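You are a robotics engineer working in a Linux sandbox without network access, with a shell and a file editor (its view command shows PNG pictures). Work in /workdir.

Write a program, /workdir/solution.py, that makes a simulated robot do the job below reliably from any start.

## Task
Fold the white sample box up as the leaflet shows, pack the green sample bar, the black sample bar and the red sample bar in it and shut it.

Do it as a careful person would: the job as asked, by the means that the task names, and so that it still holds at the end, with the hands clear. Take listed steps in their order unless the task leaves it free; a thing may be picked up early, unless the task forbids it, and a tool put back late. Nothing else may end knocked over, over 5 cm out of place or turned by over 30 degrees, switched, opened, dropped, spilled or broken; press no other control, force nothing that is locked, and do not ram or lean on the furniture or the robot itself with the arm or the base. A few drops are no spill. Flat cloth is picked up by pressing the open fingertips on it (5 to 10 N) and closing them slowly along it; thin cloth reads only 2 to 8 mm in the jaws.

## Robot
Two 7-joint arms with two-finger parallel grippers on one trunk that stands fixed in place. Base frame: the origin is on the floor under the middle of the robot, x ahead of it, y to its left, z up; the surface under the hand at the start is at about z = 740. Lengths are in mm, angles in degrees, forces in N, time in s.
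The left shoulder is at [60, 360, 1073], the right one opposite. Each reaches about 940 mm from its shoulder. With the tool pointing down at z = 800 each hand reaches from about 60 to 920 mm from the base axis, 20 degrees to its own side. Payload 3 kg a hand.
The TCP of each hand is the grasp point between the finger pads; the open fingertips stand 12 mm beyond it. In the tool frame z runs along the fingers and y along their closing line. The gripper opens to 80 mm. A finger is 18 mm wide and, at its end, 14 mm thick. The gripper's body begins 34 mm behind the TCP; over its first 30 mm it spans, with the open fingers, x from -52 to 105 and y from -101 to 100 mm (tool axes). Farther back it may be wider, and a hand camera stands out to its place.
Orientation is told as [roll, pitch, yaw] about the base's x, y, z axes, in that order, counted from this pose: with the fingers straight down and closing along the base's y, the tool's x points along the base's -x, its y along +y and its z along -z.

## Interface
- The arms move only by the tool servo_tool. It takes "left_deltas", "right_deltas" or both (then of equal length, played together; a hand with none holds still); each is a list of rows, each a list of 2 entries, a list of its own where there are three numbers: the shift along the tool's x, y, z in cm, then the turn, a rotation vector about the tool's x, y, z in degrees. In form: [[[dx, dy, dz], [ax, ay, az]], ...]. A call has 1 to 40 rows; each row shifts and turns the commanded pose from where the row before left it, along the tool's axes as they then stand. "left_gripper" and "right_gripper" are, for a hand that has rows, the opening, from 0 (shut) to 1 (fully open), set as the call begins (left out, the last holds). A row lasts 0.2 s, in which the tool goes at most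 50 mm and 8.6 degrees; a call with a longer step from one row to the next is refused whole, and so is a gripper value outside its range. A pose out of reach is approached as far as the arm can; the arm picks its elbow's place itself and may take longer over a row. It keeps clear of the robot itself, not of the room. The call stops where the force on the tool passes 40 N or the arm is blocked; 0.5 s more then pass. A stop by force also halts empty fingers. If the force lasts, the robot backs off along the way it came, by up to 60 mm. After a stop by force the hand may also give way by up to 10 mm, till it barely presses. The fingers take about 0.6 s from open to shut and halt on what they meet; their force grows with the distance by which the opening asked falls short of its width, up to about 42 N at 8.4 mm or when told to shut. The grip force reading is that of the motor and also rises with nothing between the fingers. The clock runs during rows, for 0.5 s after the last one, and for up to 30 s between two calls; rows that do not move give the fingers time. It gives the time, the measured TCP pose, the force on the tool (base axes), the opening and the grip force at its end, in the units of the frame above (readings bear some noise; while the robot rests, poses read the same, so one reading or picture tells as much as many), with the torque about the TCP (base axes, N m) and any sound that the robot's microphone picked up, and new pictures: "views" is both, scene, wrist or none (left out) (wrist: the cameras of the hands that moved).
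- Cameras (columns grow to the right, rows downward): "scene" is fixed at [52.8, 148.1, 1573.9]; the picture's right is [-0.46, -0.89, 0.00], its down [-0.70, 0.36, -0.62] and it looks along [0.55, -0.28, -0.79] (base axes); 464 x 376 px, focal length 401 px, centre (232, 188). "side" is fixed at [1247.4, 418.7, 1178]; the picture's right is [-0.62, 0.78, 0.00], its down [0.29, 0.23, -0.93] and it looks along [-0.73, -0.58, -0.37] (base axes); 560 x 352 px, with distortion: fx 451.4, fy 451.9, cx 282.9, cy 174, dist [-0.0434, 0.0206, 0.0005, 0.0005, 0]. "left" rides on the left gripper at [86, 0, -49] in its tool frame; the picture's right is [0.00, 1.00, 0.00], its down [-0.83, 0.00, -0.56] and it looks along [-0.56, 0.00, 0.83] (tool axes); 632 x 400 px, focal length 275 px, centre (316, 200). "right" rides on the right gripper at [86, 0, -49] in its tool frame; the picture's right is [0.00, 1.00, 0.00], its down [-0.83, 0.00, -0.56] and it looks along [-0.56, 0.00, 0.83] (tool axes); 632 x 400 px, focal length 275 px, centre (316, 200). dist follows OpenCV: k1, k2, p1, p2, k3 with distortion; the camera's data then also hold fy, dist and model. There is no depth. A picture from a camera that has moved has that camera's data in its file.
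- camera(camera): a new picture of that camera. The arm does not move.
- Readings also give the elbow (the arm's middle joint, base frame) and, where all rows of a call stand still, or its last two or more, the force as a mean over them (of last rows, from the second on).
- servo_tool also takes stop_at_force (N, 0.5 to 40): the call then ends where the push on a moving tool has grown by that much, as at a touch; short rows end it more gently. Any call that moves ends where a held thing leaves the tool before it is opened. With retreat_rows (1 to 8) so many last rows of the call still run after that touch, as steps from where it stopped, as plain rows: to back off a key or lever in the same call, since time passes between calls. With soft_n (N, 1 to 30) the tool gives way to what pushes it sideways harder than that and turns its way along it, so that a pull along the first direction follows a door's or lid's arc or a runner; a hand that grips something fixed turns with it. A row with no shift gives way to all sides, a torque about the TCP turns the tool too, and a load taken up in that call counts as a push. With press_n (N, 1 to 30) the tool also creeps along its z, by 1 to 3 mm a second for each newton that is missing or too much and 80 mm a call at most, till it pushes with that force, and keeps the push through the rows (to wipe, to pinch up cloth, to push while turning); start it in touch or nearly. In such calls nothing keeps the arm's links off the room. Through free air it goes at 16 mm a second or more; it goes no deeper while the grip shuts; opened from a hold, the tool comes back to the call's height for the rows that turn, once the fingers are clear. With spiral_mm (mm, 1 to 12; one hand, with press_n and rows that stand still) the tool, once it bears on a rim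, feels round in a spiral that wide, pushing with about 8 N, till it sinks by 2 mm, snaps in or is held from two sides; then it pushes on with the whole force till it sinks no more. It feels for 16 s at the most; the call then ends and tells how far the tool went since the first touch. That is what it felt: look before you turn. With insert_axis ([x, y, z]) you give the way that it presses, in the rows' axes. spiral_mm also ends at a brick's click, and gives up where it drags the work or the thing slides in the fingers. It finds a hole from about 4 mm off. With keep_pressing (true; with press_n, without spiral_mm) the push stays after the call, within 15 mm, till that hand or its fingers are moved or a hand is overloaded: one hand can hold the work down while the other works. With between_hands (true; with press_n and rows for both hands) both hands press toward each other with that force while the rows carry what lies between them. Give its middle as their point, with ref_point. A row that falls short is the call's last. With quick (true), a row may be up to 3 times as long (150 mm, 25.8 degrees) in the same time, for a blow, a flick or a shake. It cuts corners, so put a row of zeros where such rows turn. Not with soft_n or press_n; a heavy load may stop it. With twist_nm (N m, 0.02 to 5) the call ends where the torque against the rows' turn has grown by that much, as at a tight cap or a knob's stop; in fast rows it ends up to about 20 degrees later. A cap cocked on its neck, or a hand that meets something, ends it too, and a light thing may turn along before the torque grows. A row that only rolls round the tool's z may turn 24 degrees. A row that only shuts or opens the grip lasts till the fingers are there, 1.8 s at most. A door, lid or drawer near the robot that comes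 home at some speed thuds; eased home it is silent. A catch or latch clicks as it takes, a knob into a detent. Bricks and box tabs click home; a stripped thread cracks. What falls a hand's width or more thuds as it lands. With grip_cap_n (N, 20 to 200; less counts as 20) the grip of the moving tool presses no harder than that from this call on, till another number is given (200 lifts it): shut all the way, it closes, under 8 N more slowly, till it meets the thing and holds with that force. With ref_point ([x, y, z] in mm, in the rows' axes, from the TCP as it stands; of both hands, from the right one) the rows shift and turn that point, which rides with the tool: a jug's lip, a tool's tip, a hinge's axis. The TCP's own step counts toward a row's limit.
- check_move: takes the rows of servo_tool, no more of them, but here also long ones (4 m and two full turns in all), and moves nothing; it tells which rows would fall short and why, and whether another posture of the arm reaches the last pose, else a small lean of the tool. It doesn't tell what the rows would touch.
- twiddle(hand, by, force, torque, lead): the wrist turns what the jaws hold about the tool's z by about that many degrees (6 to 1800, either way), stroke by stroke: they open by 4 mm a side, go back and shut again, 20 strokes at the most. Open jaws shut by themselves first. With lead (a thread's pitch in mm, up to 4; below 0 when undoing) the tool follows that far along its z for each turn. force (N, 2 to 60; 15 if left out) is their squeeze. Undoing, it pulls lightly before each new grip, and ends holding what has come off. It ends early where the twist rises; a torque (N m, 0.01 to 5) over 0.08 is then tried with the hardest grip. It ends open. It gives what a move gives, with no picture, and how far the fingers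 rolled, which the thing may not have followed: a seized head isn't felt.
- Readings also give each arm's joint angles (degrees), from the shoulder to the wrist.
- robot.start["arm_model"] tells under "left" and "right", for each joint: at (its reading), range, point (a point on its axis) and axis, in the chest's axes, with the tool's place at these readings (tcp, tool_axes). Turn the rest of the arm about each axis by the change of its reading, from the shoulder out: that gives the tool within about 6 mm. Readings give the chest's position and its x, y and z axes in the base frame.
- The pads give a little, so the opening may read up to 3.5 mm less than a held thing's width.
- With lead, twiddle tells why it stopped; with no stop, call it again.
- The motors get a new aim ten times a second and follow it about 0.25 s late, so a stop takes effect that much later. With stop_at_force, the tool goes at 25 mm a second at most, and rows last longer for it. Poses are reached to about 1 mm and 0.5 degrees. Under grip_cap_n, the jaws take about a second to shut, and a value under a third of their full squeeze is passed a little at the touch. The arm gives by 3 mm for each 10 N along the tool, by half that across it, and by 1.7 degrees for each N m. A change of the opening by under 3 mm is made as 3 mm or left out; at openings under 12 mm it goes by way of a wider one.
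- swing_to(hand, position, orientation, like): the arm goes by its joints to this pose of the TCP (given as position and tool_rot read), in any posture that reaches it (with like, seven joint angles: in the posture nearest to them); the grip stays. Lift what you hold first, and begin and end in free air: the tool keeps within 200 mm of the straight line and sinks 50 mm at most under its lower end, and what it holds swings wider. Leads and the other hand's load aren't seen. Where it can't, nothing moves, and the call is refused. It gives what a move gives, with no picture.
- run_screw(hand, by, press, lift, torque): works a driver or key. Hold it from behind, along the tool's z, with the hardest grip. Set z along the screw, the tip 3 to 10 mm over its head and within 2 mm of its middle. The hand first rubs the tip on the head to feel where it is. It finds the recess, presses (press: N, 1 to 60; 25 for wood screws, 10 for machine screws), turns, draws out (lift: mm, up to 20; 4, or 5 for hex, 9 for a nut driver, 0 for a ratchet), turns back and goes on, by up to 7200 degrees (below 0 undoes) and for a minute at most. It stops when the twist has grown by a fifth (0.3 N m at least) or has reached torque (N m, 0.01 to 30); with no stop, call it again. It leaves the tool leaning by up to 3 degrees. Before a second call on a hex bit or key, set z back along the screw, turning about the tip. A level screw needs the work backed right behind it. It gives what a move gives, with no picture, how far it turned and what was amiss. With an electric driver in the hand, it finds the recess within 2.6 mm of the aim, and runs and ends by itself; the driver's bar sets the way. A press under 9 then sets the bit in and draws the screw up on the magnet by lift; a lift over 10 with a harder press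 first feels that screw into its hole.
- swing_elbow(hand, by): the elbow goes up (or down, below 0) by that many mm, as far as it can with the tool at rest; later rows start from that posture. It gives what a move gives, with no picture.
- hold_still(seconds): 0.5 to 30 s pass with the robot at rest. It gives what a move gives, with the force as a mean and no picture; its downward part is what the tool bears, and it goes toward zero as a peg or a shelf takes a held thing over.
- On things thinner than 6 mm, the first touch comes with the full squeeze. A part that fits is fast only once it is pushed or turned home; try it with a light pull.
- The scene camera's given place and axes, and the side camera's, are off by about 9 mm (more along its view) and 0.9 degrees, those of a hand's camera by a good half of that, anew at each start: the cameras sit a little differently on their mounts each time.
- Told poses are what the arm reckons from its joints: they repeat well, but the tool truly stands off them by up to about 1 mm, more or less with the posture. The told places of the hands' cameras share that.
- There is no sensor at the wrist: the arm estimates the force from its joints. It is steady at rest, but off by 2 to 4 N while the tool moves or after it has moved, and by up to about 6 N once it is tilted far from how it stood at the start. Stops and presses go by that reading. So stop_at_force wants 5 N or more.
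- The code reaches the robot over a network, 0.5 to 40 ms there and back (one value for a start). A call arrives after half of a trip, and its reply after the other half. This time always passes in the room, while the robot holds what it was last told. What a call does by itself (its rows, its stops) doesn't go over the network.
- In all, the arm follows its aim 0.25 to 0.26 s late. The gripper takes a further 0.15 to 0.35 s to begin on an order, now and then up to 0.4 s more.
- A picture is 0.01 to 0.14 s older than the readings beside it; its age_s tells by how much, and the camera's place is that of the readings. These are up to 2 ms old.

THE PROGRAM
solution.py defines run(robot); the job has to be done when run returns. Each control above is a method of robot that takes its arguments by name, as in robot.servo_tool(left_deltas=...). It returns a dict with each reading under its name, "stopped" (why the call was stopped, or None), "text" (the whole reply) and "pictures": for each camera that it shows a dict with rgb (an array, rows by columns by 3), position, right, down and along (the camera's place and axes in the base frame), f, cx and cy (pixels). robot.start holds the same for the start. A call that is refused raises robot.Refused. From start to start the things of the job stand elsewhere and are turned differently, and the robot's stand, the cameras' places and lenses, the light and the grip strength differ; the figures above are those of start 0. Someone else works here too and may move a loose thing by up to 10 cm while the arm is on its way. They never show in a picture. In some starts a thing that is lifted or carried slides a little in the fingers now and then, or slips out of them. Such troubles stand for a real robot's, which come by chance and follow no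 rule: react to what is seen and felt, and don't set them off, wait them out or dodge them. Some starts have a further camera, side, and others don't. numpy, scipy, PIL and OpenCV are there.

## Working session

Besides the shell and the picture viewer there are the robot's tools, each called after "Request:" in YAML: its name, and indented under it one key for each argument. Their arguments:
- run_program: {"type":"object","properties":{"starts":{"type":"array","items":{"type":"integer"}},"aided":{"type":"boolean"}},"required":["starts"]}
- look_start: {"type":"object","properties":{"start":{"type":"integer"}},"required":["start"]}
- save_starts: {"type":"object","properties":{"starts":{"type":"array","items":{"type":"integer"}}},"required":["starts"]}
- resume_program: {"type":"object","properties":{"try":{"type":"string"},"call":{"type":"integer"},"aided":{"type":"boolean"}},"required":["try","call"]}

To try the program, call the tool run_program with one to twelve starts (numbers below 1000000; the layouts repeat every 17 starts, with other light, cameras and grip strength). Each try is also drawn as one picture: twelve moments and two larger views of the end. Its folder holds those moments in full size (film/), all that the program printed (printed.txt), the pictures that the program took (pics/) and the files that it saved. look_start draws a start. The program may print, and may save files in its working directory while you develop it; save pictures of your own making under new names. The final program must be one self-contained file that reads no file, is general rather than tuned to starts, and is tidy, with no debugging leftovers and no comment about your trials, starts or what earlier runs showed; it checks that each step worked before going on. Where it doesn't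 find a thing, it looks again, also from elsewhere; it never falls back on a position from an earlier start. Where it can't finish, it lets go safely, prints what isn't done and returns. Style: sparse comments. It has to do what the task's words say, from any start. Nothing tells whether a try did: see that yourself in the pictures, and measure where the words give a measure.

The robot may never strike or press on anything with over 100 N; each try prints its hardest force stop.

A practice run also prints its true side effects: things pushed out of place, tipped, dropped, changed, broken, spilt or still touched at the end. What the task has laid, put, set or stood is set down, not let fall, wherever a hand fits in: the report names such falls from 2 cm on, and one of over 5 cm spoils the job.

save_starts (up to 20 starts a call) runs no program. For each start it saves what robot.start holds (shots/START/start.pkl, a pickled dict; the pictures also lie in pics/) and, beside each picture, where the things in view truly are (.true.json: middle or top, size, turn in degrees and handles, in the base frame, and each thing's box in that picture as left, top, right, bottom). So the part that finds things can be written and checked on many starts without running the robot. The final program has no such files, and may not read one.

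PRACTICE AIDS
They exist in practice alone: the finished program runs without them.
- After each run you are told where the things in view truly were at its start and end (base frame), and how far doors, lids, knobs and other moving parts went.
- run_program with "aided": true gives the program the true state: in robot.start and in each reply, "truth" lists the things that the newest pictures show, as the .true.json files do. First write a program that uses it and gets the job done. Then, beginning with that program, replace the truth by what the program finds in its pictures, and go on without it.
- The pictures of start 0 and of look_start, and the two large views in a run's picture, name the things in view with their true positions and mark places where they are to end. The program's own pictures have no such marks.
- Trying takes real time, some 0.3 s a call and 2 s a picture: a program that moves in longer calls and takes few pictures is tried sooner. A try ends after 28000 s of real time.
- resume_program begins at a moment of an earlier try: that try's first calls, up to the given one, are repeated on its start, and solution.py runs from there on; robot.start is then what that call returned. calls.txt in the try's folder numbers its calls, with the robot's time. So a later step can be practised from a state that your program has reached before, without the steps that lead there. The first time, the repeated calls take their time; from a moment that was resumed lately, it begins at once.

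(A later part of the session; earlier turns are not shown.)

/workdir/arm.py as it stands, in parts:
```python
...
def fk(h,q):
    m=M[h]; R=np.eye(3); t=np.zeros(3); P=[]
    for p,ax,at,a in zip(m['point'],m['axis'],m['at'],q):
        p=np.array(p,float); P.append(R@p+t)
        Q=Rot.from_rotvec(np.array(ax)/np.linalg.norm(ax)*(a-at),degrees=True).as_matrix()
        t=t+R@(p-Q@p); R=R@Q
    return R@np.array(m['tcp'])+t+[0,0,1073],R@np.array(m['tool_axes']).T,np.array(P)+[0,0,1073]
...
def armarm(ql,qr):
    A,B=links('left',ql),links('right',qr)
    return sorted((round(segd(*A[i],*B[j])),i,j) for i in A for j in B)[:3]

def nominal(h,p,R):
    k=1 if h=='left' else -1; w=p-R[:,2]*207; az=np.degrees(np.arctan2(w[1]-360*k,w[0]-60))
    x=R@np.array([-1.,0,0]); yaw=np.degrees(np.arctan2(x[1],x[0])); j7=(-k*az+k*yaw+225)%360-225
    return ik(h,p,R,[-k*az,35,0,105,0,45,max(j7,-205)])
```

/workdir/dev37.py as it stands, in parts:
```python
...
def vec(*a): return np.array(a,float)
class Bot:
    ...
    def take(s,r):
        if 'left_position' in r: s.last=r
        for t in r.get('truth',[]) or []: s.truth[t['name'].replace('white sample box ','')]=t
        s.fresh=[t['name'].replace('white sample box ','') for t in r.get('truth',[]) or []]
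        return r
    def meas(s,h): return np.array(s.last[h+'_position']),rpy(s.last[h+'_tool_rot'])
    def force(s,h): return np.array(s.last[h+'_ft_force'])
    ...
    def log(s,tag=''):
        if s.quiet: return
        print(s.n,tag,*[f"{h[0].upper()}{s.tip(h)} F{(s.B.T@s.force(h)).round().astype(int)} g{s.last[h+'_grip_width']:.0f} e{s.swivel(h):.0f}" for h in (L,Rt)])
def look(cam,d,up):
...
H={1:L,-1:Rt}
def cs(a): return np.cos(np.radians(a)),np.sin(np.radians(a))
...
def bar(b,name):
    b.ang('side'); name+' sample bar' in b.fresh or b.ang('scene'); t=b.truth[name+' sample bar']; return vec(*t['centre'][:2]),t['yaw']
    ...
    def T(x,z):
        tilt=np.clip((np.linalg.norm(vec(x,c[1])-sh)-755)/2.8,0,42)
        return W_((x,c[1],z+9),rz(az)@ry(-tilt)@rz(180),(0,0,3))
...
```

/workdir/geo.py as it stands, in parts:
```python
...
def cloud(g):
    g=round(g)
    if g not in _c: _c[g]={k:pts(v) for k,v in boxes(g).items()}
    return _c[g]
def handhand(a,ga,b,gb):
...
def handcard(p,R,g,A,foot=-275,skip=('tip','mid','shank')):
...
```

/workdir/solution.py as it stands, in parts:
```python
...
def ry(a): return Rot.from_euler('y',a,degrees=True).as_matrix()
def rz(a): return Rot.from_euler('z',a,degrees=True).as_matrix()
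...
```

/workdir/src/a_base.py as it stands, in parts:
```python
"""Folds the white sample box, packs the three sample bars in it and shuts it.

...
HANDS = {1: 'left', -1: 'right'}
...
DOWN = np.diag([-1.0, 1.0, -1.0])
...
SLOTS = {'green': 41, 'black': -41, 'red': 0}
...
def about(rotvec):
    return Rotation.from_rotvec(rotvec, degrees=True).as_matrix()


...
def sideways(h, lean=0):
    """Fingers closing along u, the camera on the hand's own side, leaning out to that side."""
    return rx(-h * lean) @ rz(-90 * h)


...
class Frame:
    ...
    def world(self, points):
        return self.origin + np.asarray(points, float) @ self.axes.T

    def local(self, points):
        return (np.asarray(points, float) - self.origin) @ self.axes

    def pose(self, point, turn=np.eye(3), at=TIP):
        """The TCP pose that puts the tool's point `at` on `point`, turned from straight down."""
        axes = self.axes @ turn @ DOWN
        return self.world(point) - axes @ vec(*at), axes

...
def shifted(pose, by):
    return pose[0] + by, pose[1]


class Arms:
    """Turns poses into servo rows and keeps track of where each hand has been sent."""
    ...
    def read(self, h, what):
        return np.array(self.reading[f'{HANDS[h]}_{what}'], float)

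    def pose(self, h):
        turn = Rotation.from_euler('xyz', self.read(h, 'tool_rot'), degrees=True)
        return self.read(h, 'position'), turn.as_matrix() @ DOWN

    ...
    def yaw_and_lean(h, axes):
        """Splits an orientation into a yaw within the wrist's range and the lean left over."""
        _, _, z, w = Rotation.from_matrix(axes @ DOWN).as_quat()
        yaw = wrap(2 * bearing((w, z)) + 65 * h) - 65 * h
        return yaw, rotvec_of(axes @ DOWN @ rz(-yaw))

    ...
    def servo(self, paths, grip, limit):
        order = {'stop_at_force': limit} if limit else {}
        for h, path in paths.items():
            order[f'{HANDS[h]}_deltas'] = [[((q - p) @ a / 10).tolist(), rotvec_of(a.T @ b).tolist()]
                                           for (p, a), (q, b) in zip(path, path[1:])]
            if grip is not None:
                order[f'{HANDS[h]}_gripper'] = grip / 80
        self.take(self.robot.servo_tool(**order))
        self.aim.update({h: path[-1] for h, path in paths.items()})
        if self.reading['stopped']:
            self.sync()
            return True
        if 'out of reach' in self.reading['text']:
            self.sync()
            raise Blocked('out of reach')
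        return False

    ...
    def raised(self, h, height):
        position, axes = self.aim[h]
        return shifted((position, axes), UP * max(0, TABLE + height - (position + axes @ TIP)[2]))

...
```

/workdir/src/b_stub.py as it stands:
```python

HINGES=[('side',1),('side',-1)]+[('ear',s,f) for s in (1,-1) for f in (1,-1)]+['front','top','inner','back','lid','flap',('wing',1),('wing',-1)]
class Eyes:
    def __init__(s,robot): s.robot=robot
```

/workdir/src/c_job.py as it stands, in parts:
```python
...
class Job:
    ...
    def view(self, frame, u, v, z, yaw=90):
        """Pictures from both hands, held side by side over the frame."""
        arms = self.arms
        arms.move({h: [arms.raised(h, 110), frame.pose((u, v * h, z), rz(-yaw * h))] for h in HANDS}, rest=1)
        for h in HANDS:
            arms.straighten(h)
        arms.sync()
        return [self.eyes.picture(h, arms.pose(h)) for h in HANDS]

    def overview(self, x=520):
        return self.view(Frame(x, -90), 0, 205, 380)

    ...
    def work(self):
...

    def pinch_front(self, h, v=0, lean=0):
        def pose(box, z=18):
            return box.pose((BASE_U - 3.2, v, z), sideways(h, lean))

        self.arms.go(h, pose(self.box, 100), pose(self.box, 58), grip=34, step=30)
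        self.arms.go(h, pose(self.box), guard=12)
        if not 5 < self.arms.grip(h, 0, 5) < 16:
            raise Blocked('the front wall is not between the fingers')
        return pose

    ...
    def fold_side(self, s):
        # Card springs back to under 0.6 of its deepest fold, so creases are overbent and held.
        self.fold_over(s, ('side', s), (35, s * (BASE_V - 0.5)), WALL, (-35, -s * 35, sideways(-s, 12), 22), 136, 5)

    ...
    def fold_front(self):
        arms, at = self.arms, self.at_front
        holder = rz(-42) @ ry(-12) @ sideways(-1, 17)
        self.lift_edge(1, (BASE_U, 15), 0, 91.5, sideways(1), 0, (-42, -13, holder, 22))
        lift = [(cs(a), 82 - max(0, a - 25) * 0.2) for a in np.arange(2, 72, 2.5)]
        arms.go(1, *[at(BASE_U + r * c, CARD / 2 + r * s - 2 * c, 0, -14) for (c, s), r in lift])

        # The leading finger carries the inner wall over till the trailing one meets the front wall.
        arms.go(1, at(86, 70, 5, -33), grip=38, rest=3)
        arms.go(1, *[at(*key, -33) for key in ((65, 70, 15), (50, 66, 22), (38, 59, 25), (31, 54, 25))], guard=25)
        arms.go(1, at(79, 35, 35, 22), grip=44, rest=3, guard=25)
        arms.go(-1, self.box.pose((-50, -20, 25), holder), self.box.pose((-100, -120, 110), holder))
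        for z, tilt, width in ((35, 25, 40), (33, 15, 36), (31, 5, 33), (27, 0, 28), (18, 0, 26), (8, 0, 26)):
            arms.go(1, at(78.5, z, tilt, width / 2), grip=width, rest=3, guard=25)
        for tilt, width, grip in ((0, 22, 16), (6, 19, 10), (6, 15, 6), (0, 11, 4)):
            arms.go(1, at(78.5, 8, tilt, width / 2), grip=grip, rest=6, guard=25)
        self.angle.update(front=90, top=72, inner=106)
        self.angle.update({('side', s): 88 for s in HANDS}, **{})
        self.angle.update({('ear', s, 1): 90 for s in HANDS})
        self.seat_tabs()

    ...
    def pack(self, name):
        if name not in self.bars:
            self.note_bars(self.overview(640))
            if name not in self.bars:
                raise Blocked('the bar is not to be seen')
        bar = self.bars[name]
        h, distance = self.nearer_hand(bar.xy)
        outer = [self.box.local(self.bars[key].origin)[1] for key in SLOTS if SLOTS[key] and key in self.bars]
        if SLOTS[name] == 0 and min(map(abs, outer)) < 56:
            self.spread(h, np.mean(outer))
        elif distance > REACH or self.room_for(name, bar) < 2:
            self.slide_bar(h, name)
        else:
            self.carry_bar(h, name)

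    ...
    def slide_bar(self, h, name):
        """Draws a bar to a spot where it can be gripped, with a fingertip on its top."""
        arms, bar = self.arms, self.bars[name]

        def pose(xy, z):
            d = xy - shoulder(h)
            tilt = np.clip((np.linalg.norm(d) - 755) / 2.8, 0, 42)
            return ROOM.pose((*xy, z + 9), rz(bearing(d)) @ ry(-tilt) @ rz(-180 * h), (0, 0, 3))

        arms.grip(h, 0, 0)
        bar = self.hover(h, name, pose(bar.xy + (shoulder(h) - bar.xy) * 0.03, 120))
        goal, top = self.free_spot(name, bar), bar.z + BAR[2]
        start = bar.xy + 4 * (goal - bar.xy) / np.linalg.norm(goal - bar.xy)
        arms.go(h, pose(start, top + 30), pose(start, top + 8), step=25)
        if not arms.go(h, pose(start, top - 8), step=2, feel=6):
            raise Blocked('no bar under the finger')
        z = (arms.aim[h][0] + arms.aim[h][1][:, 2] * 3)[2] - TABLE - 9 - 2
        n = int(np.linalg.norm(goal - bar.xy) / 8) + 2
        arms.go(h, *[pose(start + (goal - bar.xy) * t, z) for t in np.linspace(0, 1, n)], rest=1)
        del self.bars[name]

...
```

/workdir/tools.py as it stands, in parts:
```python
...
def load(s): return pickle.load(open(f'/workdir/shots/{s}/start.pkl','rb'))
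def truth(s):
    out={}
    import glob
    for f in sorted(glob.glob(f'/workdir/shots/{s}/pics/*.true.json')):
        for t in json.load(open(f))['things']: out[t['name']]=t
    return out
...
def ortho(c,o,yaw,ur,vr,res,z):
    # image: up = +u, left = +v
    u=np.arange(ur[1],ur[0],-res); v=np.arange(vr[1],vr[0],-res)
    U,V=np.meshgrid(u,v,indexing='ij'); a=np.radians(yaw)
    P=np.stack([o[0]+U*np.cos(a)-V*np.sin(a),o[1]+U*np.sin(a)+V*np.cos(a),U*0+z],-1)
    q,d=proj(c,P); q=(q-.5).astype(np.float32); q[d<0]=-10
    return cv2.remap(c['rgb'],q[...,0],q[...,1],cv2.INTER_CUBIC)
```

```bash
cd /workdir && cat > edges.py <<'EOF'
from tools import *
import json
out={}
for s in range(17):
    c=load(s)['pictures']['scene']
    o=ortho(c,(0,0),0,(100,1000),(-700,400),4,740).astype(float)+1
    ch=np.log(o[...,0]/o[...,2]); lum=o.sum(-1)
    t=truth(s)['white sample box']['centre']; i,j=int((1000-t[0])/4),int((400-t[1])/4)
    w=np.median(ch[i-5:i+5,j-5:j+5]); m=((ch>w+.2)&(ch<w+.9)&(lum>150)).astype(np.uint8)
    m=cv2.morphologyEx(m,cv2.MORPH_OPEN,np.ones((3,3)))
    rows=[400-4*np.argmax(m[i]) for i in range(75,160) if m[i].any()]
    cols=[1000-4*(len(m)-np.argmax(m[::-1,j])) for j in range(90,170) if m[:,j].any()]
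    out[s]=(float(np.percentile(rows,75)),float(np.percentile(cols,20)))
print(out); json.dump(out,open('edges.json','w'))
EOF
python edges.py
cat > dry2.py <<'EOF'
"kinematic dry run of src: python dry2.py starts margin"
import sys,json,numpy as np,geo,arm,traceback
from tools import load,truth
from scipy.spatial.transform import Rotation as Rot
G={}; exec(''.join(open(f'src/{f}.py').read() for f in ('a_base','b_stub','c_job')),G); globals().update({k:v for k,v in G.items() if k[0]!='_'})
MARGIN=int(sys.argv[2]) if len(sys.argv)>2 else 8
geo.pts.__defaults__=(14,)
KEY={'front':'fw','top':'wt','inner':'iw','back':'bw','lid':'lid','flap':'lf'}
for s_,n in ((1,'r'),(-1,'l')): KEY.update({('side',s_):n+'s',('wing',s_):n+'lw',('ear',s_,1):n+'fe',('ear',s_,-1):n+'be'})
class Fake:
    class Refused(Exception): pass
    def __init__(s,n):
        s.start=load(n); s.r=dict(s.start); s.T=truth(n); s.t=0; s.calls=0; s.g={1:80,-1:80}; s.worst={}
        s.p={h:(np.array(s.r[HANDS[h]+'_position']),Rot.from_euler('xyz',s.r[HANDS[h]+'_tool_rot'],degrees=True).as_matrix()@DOWN) for h in HANDS}
        l=s.T['sample box leaflet']; s.leaf=Frame(*l['centre'][:2],l['yaw']+180)
    def reply(s):
        s.calls+=1
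        for h,(p,R) in s.p.items():
            s.r[HANDS[h]+'_position']=p; s.r[HANDS[h]+'_tool_rot']=Rot.from_matrix(R@DOWN).as_euler('xyz',degrees=True)
            f=s.where()[0]
            s.r[HANDS[h]+'_grip_width']=s.g[h] or (40 if f=='carry_bar' else 9 if f in('pinch_front',) else 0)
        s.r['text']=''; return dict(s.r)
    def where(s):
        st=[f for f in traceback.extract_stack() if f.filename=='<string>' and f.name not in('go','move','servo','grip','step','work','<lambda>','run','lean')]
        return (st[-1].name,st[-1].lineno-NB) if st else ('',0)
    def hold_still(s,seconds): s.t+=seconds; return s.reply()
    def servo_tool(s,**k):
        hs=[h for h in HANDS if HANDS[h]+'_deltas' in k]; n=len(k[HANDS[hs[0]]+'_deltas']); assert 1<=n<=40; s.t+=.5
        for h in hs:
            if HANDS[h]+'_gripper' in k: s.g[h]=80*k[HANDS[h]+'_gripper']; assert 0<=s.g[h]<=80
        for i in range(n):
            d=0
            for h in hs:
                a,b=map(np.array,k[HANDS[h]+'_deltas'][i]); p,R=s.p[h]; assert np.linalg.norm(a)<=5 and np.linalg.norm(b)<=8.6,(a,b,s.where())
                s.p[h]=p+R@a*10,R@about(b); d=max(d,np.linalg.norm(a)*10)
            s.t+=max(.2,d/25 if 'stop_at_force' in k else 0)
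            if i%3==1 or i==n-1: s.check(hs,i%6==1 or i==n-1)
        return s.reply()
    def note(s,kind,val,what,lim):
        if val<lim:
            key=(s.job.doing,*s.where(),kind)
            if key not in s.worst or val<s.worst[key][0]: s.worst[key]=(round(val),what)
    def check(s,hs,full):
        d=geo.handhand(s.p[1],s.g[1],s.p[-1],s.g[-1]); s.note('hh',*d,MARGIN)
        for h in hs:
            p,R=s.p[h]
            for k,P in geo.cloud(s.g[h]).items():
                Q=s.leaf.local(P@R.T+p); a=np.array([0,-169,265.])/314; w=Q-[0,96,0]; t=np.clip(w@a,0,314)
                d=np.linalg.norm(w-t[:,None]*a-np.c_[np.clip(w[:,0],-210,210),0*t,0*t],axis=1).min(); s.note('leaf',d,k,25)
            b=s.job.box
            if b is not None and p[2]<1000:
                c,e=geo.handcard(b.local(p),b.axes.T@R,s.g[h],{KEY[k]:v for k,v in s.job.angle.items()},-2000); s.note('card',*c,min(MARGIN,4)); s.note('table',*e,MARGIN)
        if full:
            Q={}
            for h in HANDS:
                if h in hs or h not in s.Q: s.Q[h]=arm.nominal(HANDS[h],*s.p[h])
                Q[h],e=s.Q[h]; s.note('reach',-e,(h,Q[h].round().tolist()),-.5); s.note('j6',Q[h][5],h,12)
            for a in arm.armarm(Q[1],Q[-1]): s.note('arm',a[0],a[1:],200 if 'fore' in a else 135)
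    Q={}
NB=len((open('src/a_base.py').read()+open('src/b_stub.py').read()).splitlines())
def lean(s,dirs,force,first,limit):
    s.move({h:[shifted(s.aim[h],d*(5 if d[2] else min(first,5)))] for h,d in dirs.items()},rest=8); return first+7 if first>2 else 4
Arms.lean=lean; Arms.straighten=lambda s,h:None
mv=Arms.move
def move(s,*a,**k): mv(s,*a,**k); return bool(k.get('feel'))
Arms.move=move
for n in map(int,sys.argv[1].split(',')):
    r=Fake(n); job=r.job=Job(r); T=r.T; b=T['white sample box']; box0=Frame(*b['centre'][:2],b['yaw']-90)
    bars={k:Frame(*T[k+' sample bar']['centre'][:2],T[k+' sample bar']['yaw']+90) for k in SLOTS}
    E=job.eyes; E.picture=lambda *a:None; E.find_box=lambda *a:box0; E.calibrate=lambda *a:box0; E.table_edges=lambda p:json.load(open('edges.json'))[str(n)]
    E.read_box=lambda p,box,angle,bars:(box,angle); E.find_bar=lambda p,name,near=None:bars[name]
    def wrap_(name,after):
        f=getattr(job,name)
        def g(*a): out=f(*a); after(out,*a); return out
        setattr(job,name,g)
    at=lambda v:Frame(*job.box.world((-3,v,0))[:2],0,3)
    wrap_('carry_bar',lambda o,h,k:bars.update({k:at(SLOTS[k])})); wrap_('spread',lambda o,*a:bars.update(green=at(60),black=at(-60)))
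    wrap_('free_spot',lambda o,k,bar:(bars.update({k:Frame(*o,bar.yaw)}),print('  slide',k,bar.xy,o)))
    wrap_('seat_tabs',lambda o:setattr(job,'locked',True))
    job.doing='survey'; job.work()
    print('start',n,'time',round(r.t),'calls',r.calls)
    for k,v in r.worst.items(): print('  ',k,v)
EOF
time python dry2.py 0 8
```

```text
{0: (104.0, 228.0), 1: (44.0, 204.0), 2: (36.0, 216.0), 3: (12.0, 240.0), 4: (24.0, 288.0), 5: (100.0, 232.0), 6: (148.0, 272.0), 7: (140.0, 272.0), 8: (144.0, 240.0), 9: (104.0, 240.0), 10: (128.0, 212.0), 11: (140.0, 288.0), 12: (40.0, 208.0), 13: (160.0, 264.0), 14: (44.0, 212.0), 15: (100.0, 252.0), 16: (156.0, 260.0)}
  slide green [807.  24.] [757.  54.]
  slide black [ 825. -121.] [ 785. -131.]
  slide red [ 829. -229.] [ 809. -229.]
start 0 time 644 calls 252
   ('folding up a side', 'drag', 174, 'j6') (10, -1)
   ('folding up a side', 'drag', 175, 'j6') (6, -1)
   ('folding up a side', 'drag', 176, 'j6') (6, -1)
   ('folding up a side', 'slide_box', 165, 'j6') (5, -1)
   ('folding up a side', 'view', 42, 'j6') (9, -1)
   ('folding up a side', 'fold_over', 242, 'hh') (3, 'body-nub')
   ('folding up a side', 'fold_over', 246, 'hh') (7, 'body-l7')
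   ('turning in an ear', 'fold_ear', 291, 'j6') (4, 1)
   ('turning in an ear', 'fold_ear', 292, 'j6') (4, 1)
   ('turning in an ear', 'fold_ear', 293, 'j6') (4, 1)
   ('turning in an ear', 'fold_ear', 294, 'j6') (4, 1)
   ('turning in an ear', 'hold_down', 208, 'j6') (4, -1)
   ('turning in an ear', 'hold_down', 209, 'j6') (4, 1)
   ('turning in an ear', 'fold_ear', 296, 'j6') (4, 1)
   ('turning in an ear', 'view', 42, 'j6') (10, 1)
   ('rolling over the front wall', 'hold_down', 207, 'j6') (8, -1)
   ('rolling over the front wall', 'hold_down', 208, 'j6') (7, -1)
   ('rolling over the front wall', 'hold_down', 209, 'j6') (7, -1)
   ('rolling over the front wall', 'lift_edge', 227, 'j6') (7, -1)
   ('rolling over the front wall', 'lift_edge', 228, 'j6') (7, -1)
   ('rolling over the front wall', 'lift_edge', 229, 'j6') (7, -1)
   ('rolling over the front wall', 'lift_edge', 230, 'j6') (7, -1)
   ('rolling over the front wall', 'fold_front', 326, 'j6') (7, -1)
   ('rolling over the front wall', 'fold_front', 326, 'arm') (195, ('fore', 'l7'))
   ('rolling over the front wall', 'fold_front', 329, 'j6') (7, -1)
   ('rolling over the front wall', 'fold_front', 330, 'j6') (7, -1)
   ('rolling over the front wall', 'fold_front', 331, 'j6') (7, -1)
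   ('rolling over the front wall', 'fold_front', 332, 'j6') (4, -1)
   ('rolling over the front wall', 'fold_front', 334, 'j6') (4, -1)
   ('rolling over the front wall', 'fold_front', 336, 'j6') (4, -1)
   ('rolling over the front wall', 'seat_tabs', 350, 'j6') (4, -1)
   ('rolling over the front wall', 'seat_tabs', 351, 'j6') (4, -1)
   ('rolling over the front wall', 'seat_tabs', 352, 'j6') (4, -1)
   ('rolling over the front wall', 'seat_tabs', 352, 'card') (3, 'body-wt')
   ('rolling over the front wall', 'seat_tabs', 353, 'j6') (4, -1)
   ('rolling over the front wall', 'seat_tabs', 354, 'j6') (4, -1)
   ('rolling over the front wall', 'seat_tabs', 355, 'j6') (4, -1)
   ('rolling over the front wall', 'seat_tabs', 356, 'j6') (4, -1)
   ('rolling over the front wall', 'seat_tabs', 357, 'j6') (4, -1)
   ('rolling over the front wall', 'view', 42, 'j6') (6, -1)
   ('folding up the flap', 'hold_down', 207, 'arm') (176, ('l7', 'fore'))
   ('folding up the flap', 'hold_down', 208, 'arm') (145, ('l7', 'fore'))
   ('folding up the flap', 'hold_down', 209, 'arm') (145, ('l7', 'fore'))
   ('folding up the flap', 'lift_edge', 227, 'j6') (12, 1)
   ('folding up the flap', 'lift_edge', 227, 'arm') (145, ('l7', 'fore'))
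   ('folding up the flap', 'lift_edge', 228, 'j6') (5, 1)
   ('folding up the flap', 'lift_edge', 228, 'arm') (145, ('l7', 'fore'))
   ('folding up the flap', 'lift_edge', 229, 'j6') (5, 1)
   ('folding up the flap', 'lift_edge', 229, 'arm') (145, ('l7', 'fore'))
   ('folding up the flap', 'lift_edge', 230, 'j6') (5, 1)
   ('folding up the flap', 'lift_edge', 230, 'arm') (141, ('l7', 'fore'))
   ('folding up the flap', 'fold_flap', 274, 'j6') (6, 1)
   ('folding up the flap', 'fold_flap', 274, 'arm') (120, ('l7', 'fore'))
   ('folding up the flap', 'fold_flap', 277, 'j6') (9, 1)
   ('folding up the flap', 'fold_flap', 277, 'arm') (121, ('l7', 'fore'))
   ('folding up the flap', 'view', 42, 'arm') (143, ('l7', 'fore'))
   ('folding up a wing', 'lift_edge', 227, 'j6') (10, -1)
   ('folding up a wing', 'lift_edge', 228, 'j6') (3, -1)
   ('folding up a wing', 'lift_edge', 229, 'j6') (2, 1)
   ('folding up a wing', 'lift_edge', 230, 'j6') (3, -1)
   ('folding up a wing', 'fold_over', 242, 'j6') (4, -1)
   ('folding up a wing', 'fold_over', 242, 'arm') (194, ('l7', 'fore'))
   ('folding up a wing', 'fold_over', 246, 'j6') (9, 1)
   ('folding up a wing', 'fold_over', 246, 'arm') (198, ('l7', 'fore'))
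   ('raising the back wall', 'unpinch', 193, 'arm') (198, ('l7', 'fore'))
   ('raising the back wall', 'raise_back', 379, 'table') (-16, 'cam-table')
   ('raising the back wall', 'raise_back', 381, 'table') (-16, 'cam-table')
real	0m40.241s
user	0m35.472s
sys	0m0.241s
```

```bash
cd /workdir && sed -i "s/Q\[h\]\[5\],h,12)/Q[h][5],h,-12)/" dry2.py && sed -n '/^def run/,$p' runs/034_start0/solution.py | cut -c1-200 | head; grep -n "^def turn(" -A6 runs/034_start0/solution.py | cut -c1-200; cat > t1.py <<'EOF'
import arm,numpy as np
G={}; exec(''.join(open(f'src/{f}.py').read() for f in ('a_base','b_stub','c_job')),G); globals().update({k:v for k,v in G.items() if k[0]!='_'})
np.set_printoptions(precision=0,suppress=True)
for x,y in ((578,-27),(575,-2),(575,50),(575,-90)):
    b=Frame(x,y)
    hold=b.pose((-170,-42,5),rz(47)@ry(-13)@sideways(-1,21))
    w=b.pose((-312,15,0),rz(-90))
    ql,e1=arm.nominal('left',*w); qr,e2=arm.nominal('right',*hold)
    print(ql,qr,e1,e2,arm.armarm(ql,qr)[0]); print(arm.fk('left',ql)[2][3:],arm.fk('right',qr)[2][3:])
EOF
python t1.py
```

```text
def run(robot):
    b=Bot(robot); b.resume(31,'h'); b.state(rs=88,ls=88,rfe=90,lfe=90,rbe=80,lbe=80,fw=90,wt=80,iw=100); b.quiet=True
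    turn(b,'flap',164); b.state(lf=97); b.mark('i')
    turn(b,1,95); b.state(rlw=55)
    turn(b,-1,95); b.state(llw=55); show(b); b.mark('k')
    tucks(b); backwall(b); show(b); b.mark('m')
    for n,v in (('green',41),('black',-41),('red',0)): pack2(b,n,v)
    home(b,-1,rest(b,-1)); home(b,1,rest(b,1)); b.ang('side'); b.frame(); b.mark('o'); b.quiet=False
    b.both({H[s]:[(onwing(b,s,50,0,50,gap=25)[0]+vec(0,0,80),onwing(b,s,50,0,50)[1]),onwing(b,s,50,0,50,gap=25)] for s in H},g={L:0,Rt:0},v=20)
    carry(b,(50,0,50,105,22,25),(50,0,50,105,22,0),(50,0,70,105,22,-2),(50,0,90,105,22,-3.5),step=3)
211:def turn(b,key,top):
212-    w=1 if key=='flap' else key; W=H[w]; h=-w
213-    u,v,yaw,roll,lean=(-170,-42,47,13,21) if key=='flap' else (-167,-43,38,-12,19)
214-    RH=rz(-h*yaw)@ry(-roll)@along(h,lean); ln=FL[key][3]
215-    edge,path,over=turn_path(b,*FL[key],top)
216-    b.both({W:edge(0,ln+10,90),H[h]:b.P((u,-h*(v-20),100),RH)},g={L:0,Rt:0})
217-    press(b,h,u,-h*v,RH,11)
[ 61.  24.  -0. 148.  -0.   8. -29.] [  39.   26.    0.  139.   77.   23. -175.] 3.575723407025348e-13 4.360086662436257e-13 (139, 'l7', 'fore')
[[ 159.  182. 1328.]
 [ 223.   65.  959.]
 [ 223.   65.  959.]
 [ 266.  -12.  852.]] [[ 224. -226. 1322.]
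 [ 364. -111.  973.]
 [ 364. -111.  973.]
 [ 421. -114.  847.]]
[ 60.  22.  -0. 152.  -0.   5. -30.] [  42.   27.    0.  137.   78.   23. -172.] 3.126140502527961e-13 4.473356251379565e-12 (140, 'l7', 'fore')
[[ 159.  190. 1334.]
 [ 219.   89.  959.]
 [ 219.   89.  959.]
 [ 263.   13.  852.]] [[ 220. -215. 1318.]
 [ 358.  -90.  972.]
 [ 358.  -90.  972.]
 [ 418.  -89.  847.]]
[ 55.  20.  -0. 160.  -0.   0. -34.] [  47.   30.    0.  132.   76.   22. -165.] 1.2079923365160685e-11 1.6413817101105173e-11 (143, 'l7', 'fore')
[[ 165.  208. 1342.]
 [ 213.  138.  959.]
 [ 213.  138.  959.]
 [ 263.   65.  852.]] [[ 216. -193. 1306.]
 [ 353.  -47.  969.]
 [ 353.  -47.  969.]
 [ 418.  -37.  847.]]
[ 65.  28.  -0. 138.  -0.  14. -25.] [  32.   23.    0.  144.   77.   24. -182.] 2.9744969819881526e-13 3.5098869000173663e-13 (136, 'l7', 'fore')
[[ 154.  159. 1313.]
 [ 226.    5.  959.]
 [ 226.    5.  959.]
 [ 263.  -75.  852.]] [[ 228. -254. 1332.]
 [ 368. -166.  975.]
 [ 368. -166.  975.]
 [ 418. -177.  847.]]
```

```bash
cd /workdir && cat > t1.py <<'EOF'
import arm,geo,numpy as np,sys
G={}; exec(''.join(open(f'src/{f}.py').read() for f in ('a_base','b_stub','c_job')),G); globals().update({k:v for k,v in G.items() if k[0]!='_'})
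np.set_printoptions(precision=0,suppress=True); geo.pts.__defaults__=(14,)
from scipy.optimize import differential_evolution
A=dict(rs=88,ls=88,rfe=90,lfe=90,rbe=90,lbe=90,fw=90,wt=80,iw=100)
def flap(b):
    hinge,out,r=vec(-262.5,15,1.5),vec(-1,0,0),26
    P=[b.pose(hinge+out*(r*c+14)+UP*r*s,rz(-90)) for c,s in map(cs,(0,85))]
    P+=[b.pose(hinge+out*(2+14*cs(t)[0]+8*cs(t)[1])+UP*(r-4),ry(-t/9)@rz(t-90)) for t in (30,60,90)]
    P+=[b.pose(hinge+(r-2)*(out*c+UP*s)+9*(out*s-UP*c),ry(-10),(0,0,3)) for c,s in map(cs,(130,172))]
    return P
B=[Frame(575,y) for y in (-90,50)]; W=[flap(b) for b in B]; Q=[[arm.nominal('left',*p)[0] for p in w[::2]] for w in W]
def ev(x,show=0):
    u,v,yaw,lx,ly=x; T=about([lx,ly,0])@rz(yaw); H=[b.pose((u,v,6),T) for b in B]
    hh=min(geo.handhand(p,0,H[0],0) for p in W[0]); c=geo.handcard(B[0].local(H[0][0]),H[0][1],0,A,-2000)
    aa=999
    for h,q in zip(H,Q):
        qr,e=arm.nominal('right',*h)
        for ql in q: aa=min(aa,min(a[0]+(0 if 'fore' in a else 50) for a in arm.armarm(ql,qr))-e*9)
    if show: print(x,hh,c,aa,qr)
    return -min(hh[0]-9,c[0][0]-4,c[1][0]-10,(aa-188)/4)
y,l=Arms.yaw_and_lean(-1,rz(47)@ry(-13)@sideways(-1,21)@DOWN); ev(vec(-170,-42,y,*l[:2]),1)
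r=differential_evolution(ev,[(-180,-165),(-45,-15),(-60,200),(-35,35),(-35,35)],popsize=6,maxiter=25,seed=1,polish=False); ev(r.x,1)
EOF
time python t1.py
```

```text
[-170.  -42.  139.   24.    7.] (9, 'body-body') ((14, 'cam-lbe'), (15, 'cam-table')) 115.99999999999655 [  47.   30.    0.  132.   76.   22. -165.]
[-169.  -40.  -29.   27.   34.] (9, 'body-cam') ((3, 'block-lbe'), (11, 'block-table')) 198.99999999999827 [ 35.  37.   0. 120.  55.  54.  19.]
real	1m35.687s
user	1m29.514s
sys	0m0.180s
```

```bash
cd /workdir && sed -i 's/(-35, -s \* 35, sideways(-s, 12), 22)/(-35, -s * 41, sideways(-s, 12), 22)/' src/c_job.py && python - <<'EOF'
s=open('dry2.py').read()
s=s.replace("key=(s.job.doing,*s.where(),kind)","key=(s.job.doing[-12:],kind); what=(what,*s.where())")
s=s.replace("s.note('table',*e,MARGIN)","s.job.doing.startswith('raising') or s.note('table',*e,MARGIN)")
s=s.replace("for a in arm.armarm(Q[1],Q[-1]): s.note","for a in arm.armarm(Q[1],Q[-1]): 'flap' in s.job.doing or s.note").replace("200 if 'fore'","185 if 'fore'")
open('dry2.py','w').write(s)
EOF
(python dry2.py 1,3,4,5,6,7,8,2 8 > v/d1.txt 2>&1 & python dry2.py 9,10,11,12,13,14,15,16 8 > v/d2.txt 2>&1; wait); cat v/d1.txt v/d2.txt | grep -v "body-wt" | cut -c1-150
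```

```text
  slide green [806.  -3.] [746. -33.]
  slide black [ 852. -123.] [ 792. -153.]
  slide red [ 846. -342.] [ 816. -342.]
start 1 time 644 calls 252
   ('ng up a side', 'leaf') (9, ('cam', 'drag', 176))
   ('ng up a side', 'hh') (7, ('l7-body', 'fold_over', 242))
   ('e front wall', 'j6') (-16, (-1, 'fold_front', 331))
   ('ng up a wing', 'leaf') (21, ('body', 'lift_edge', 229))
   (' the red bar', 'leaf') (9, ('tip1', 'carry_bar', 545))
   ('ting the lid', 'leaf') (12, ('cam', 'lower_lid', 402))
  slide green [790. -53.] [760. -63.]
start 3 time 616 calls 240
   ('ng up a side', 'arm') (164, (('fore', 'l7'), 'drag', 174))
   ('ng up a side', 'reach') (-4, ((1, [40.0, 85.0, 9.0, 27.0, 1.0, 67.0, -84.0]), 'drag', 176))
   ('ng up a side', 'hh') (7, ('l7-body', 'fold_over', 242))
   ('e front wall', 'j6') (-19, (-1, 'fold_front', 331))
   ('ng up a wing', 'arm') (182, (('l7', 'fore'), 'fold_over', 242))
  slide green [834. -71.] [ 774. -101.]
  slide black [ 893. -207.] [ 813. -247.]
start 4 time 630 calls 246
   ('ng up a side', 'hh') (7, ('l7-body', 'fold_over', 242))
   ('e front wall', 'j6') (-18, (-1, 'fold_front', 331))
   ('ng up a wing', 'arm') (183, (('l7', 'fore'), 'fold_over', 242))
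   (' the red bar', 'leaf') (4, ('body', 'carry_bar', 545))
  slide green [780.  52.] [760.  62.]
  slide black [ 825. -107.] [ 785. -127.]
start 5 time 630 calls 246
   ('ng up a side', 'hh') (7, ('l7-body', 'fold_over', 242))
   (' the red bar', 'leaf') (23, ('cam', 'carry_bar', 550))
  slide green [863.  33.] [763.  73.]
  slide black [ 887. -113.] [ 787. -133.]
  slide red [ 850. -226.] [ 810. -226.]
start 6 time 635 calls 245
   ('ng up a side', 'hh') (7, ('l7-body', 'fold_over', 242))
   (' the red bar', 'leaf') (2, ('cam', 'carry_bar', 546))
  slide green [857.  57.] [767.  77.]
  slide black [883. -52.] [773. -92.]
  slide red [ 895. -209.] [ 805. -209.]
start 7 time 636 calls 245
   ('ng up a side', 'hh') (7, ('l7-body', 'fold_over', 242))
   (' the red bar', 'leaf') (0, ('body', 'slide_bar', 499))
  slide green [831.  69.] [771.  89.]
  slide black [819. -60.] [769. -90.]
  slide red [ 818. -175.] [ 798. -175.]
start 8 time 644 calls 252
   ('ng up a side', 'hh') (7, ('l7-body', 'fold_over', 242))
   (' the red bar', 'leaf') (23, ('body', 'carry_bar', 550))
  slide green [797. -16.] [747. -36.]
start 2 time 612 calls 240
   ('ng up a side', 'hh') (7, ('l7-body', 'fold_over', 242))
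   ('e front wall', 'j6') (-17, (-1, 'fold_front', 331))
  slide green [801.  40.] [751.  40.]
  slide black [830. -33.] [760. -63.]
start 9 time 631 calls 246
   ('ng up a side', 'leaf') (23, ('cam', 'drag', 176))
   ('ng up a side', 'hh') (7, ('l7-body', 'fold_over', 242))
   (' the red bar', 'leaf') (0, ('body', 'carry_bar', 545))
  slide green [777.  25.] [747.  35.]
  slide red [851. -73.] [771. -93.]
start 10 time 629 calls 246
   ('ng up a side', 'hh') (7, ('l7-body', 'fold_over', 242))
   ('he black bar', 'leaf') (1, ('cam', 'carry_bar', 546))
  slide green [858.  65.] [778. 105.]
  slide black [825. -67.] [775. -97.]
  slide red [ 863. -210.] [ 803. -210.]
start 11 time 645 calls 252
   ('ng up a side', 'hh') (7, ('l7-body', 'fold_over', 242))
   (' the red bar', 'leaf') (1, ('body', 'carry_bar', 546))
  slide green [775.  -4.] [735. -14.]
  slide black [ 821. -178.] [ 801. -188.]
start 12 time 628 calls 246
   ('ng up a side', 'leaf') (13, ('body', 'lift_edge', 229))
   ('ng up a side', 'hh') (7, ('l7-body', 'fold_over', 242))
   ('e front wall', 'j6') (-17, (-1, 'hold_down', 209))
   ('ng up a wing', 'leaf') (18, ('body', 'lift_edge', 229))
   (' the red bar', 'leaf') (17, ('body', 'carry_bar', 545))
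   ('ting the lid', 'leaf') (9, ('cam', 'lower_lid', 402))
  slide green [881.  57.] [771.  87.]
  slide black [887. -56.] [ 777. -106.]
  slide red [ 831. -214.] [ 811. -234.]
start 13 time 651 calls 252
   ('ng up a side', 'arm') (168, (('fore', 'l7'), 'drag', 174))
   ('ng up a side', 'hh') (7, ('l7-body', 'fold_over', 242))
   ('he back wall', 'reach') (-2, ((1, [-39.0, -38.0, 60.0, 173.0, 89.0, 69.0, -141.0]), 'pinch_front', 187))
   (' the red bar', 'leaf') (13, ('cam', 'carry_bar', 546))
  slide green [807. -18.] [747. -38.]
  slide black [ 840. -198.] [ 800. -198.]
start 14 time 628 calls 246
   ('ng up a side', 'hh') (7, ('l7-body', 'fold_over', 242))
   ('e front wall', 'j6') (-16, (-1, 'fold_front', 331))
   (' the red bar', 'leaf') (22, ('cam', 'carry_bar', 545))
  slide green [810.  39.] [760.  59.]
  slide black [827. -74.] [ 777. -104.]
start 15 time 630 calls 246
   ('ng up a side', 'arm') (152, (('fore', 'l7'), 'drag', 174))
   ('ng up a side', 'hh') (7, ('l7-body', 'fold_over', 242))
   (' the red bar', 'leaf') (0, ('cam', 'carry_bar', 545))
  slide green [813. 100.] [783. 120.]
start 16 time 614 calls 240
   ('ng up a side', 'hh') (7, ('l7-body', 'fold_over', 242))
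   ('he back wall', 'reach') (-2, ((1, [-36.0, -36.0, 58.0, 173.0, 89.0, 67.0, -141.0]), 'raise_back', 377))
   (' the red bar', 'leaf') (2, ('cam', 'carry_bar', 545))
```

```bash
cd /workdir && sed -i 's/self.eyes.picture(h, arms.pose(h))/self.eyes.picture(h)/' src/c_job.py && cat > src/z_survey.py <<'EOF'

def run(robot):
    import pickle
    job=Job(robot); T={}; out=[]
    def picture(h):
        r=robot.camera(camera=HANDS[h]); T.update({t['name']:t for t in r['truth']}); return dict(r['pictures'][HANDS[h]],hand=h)
    job.eyes.picture=picture
    job.arms.move({h:[job.arms.raised(h,380)] for h in HANDS},grip=0)
    out.append(job.overview()); b=T['white sample box']; over=Frame(520,b['centre'][1])
    out+=[job.view(over,120,150,330,180),job.view(over,-120,150,330,0),job.view(Frame(*b['centre'][:2]),-50,135,280),job.overview(640)]
    pickle.dump((out,T),open('survey.pkl','wb')); print(round(job.arms.reading['time']))
EOF
cat src/a_base.py src/b_stub.py src/c_job.py src/z_survey.py > solution.py
```

```text
(no output)
```

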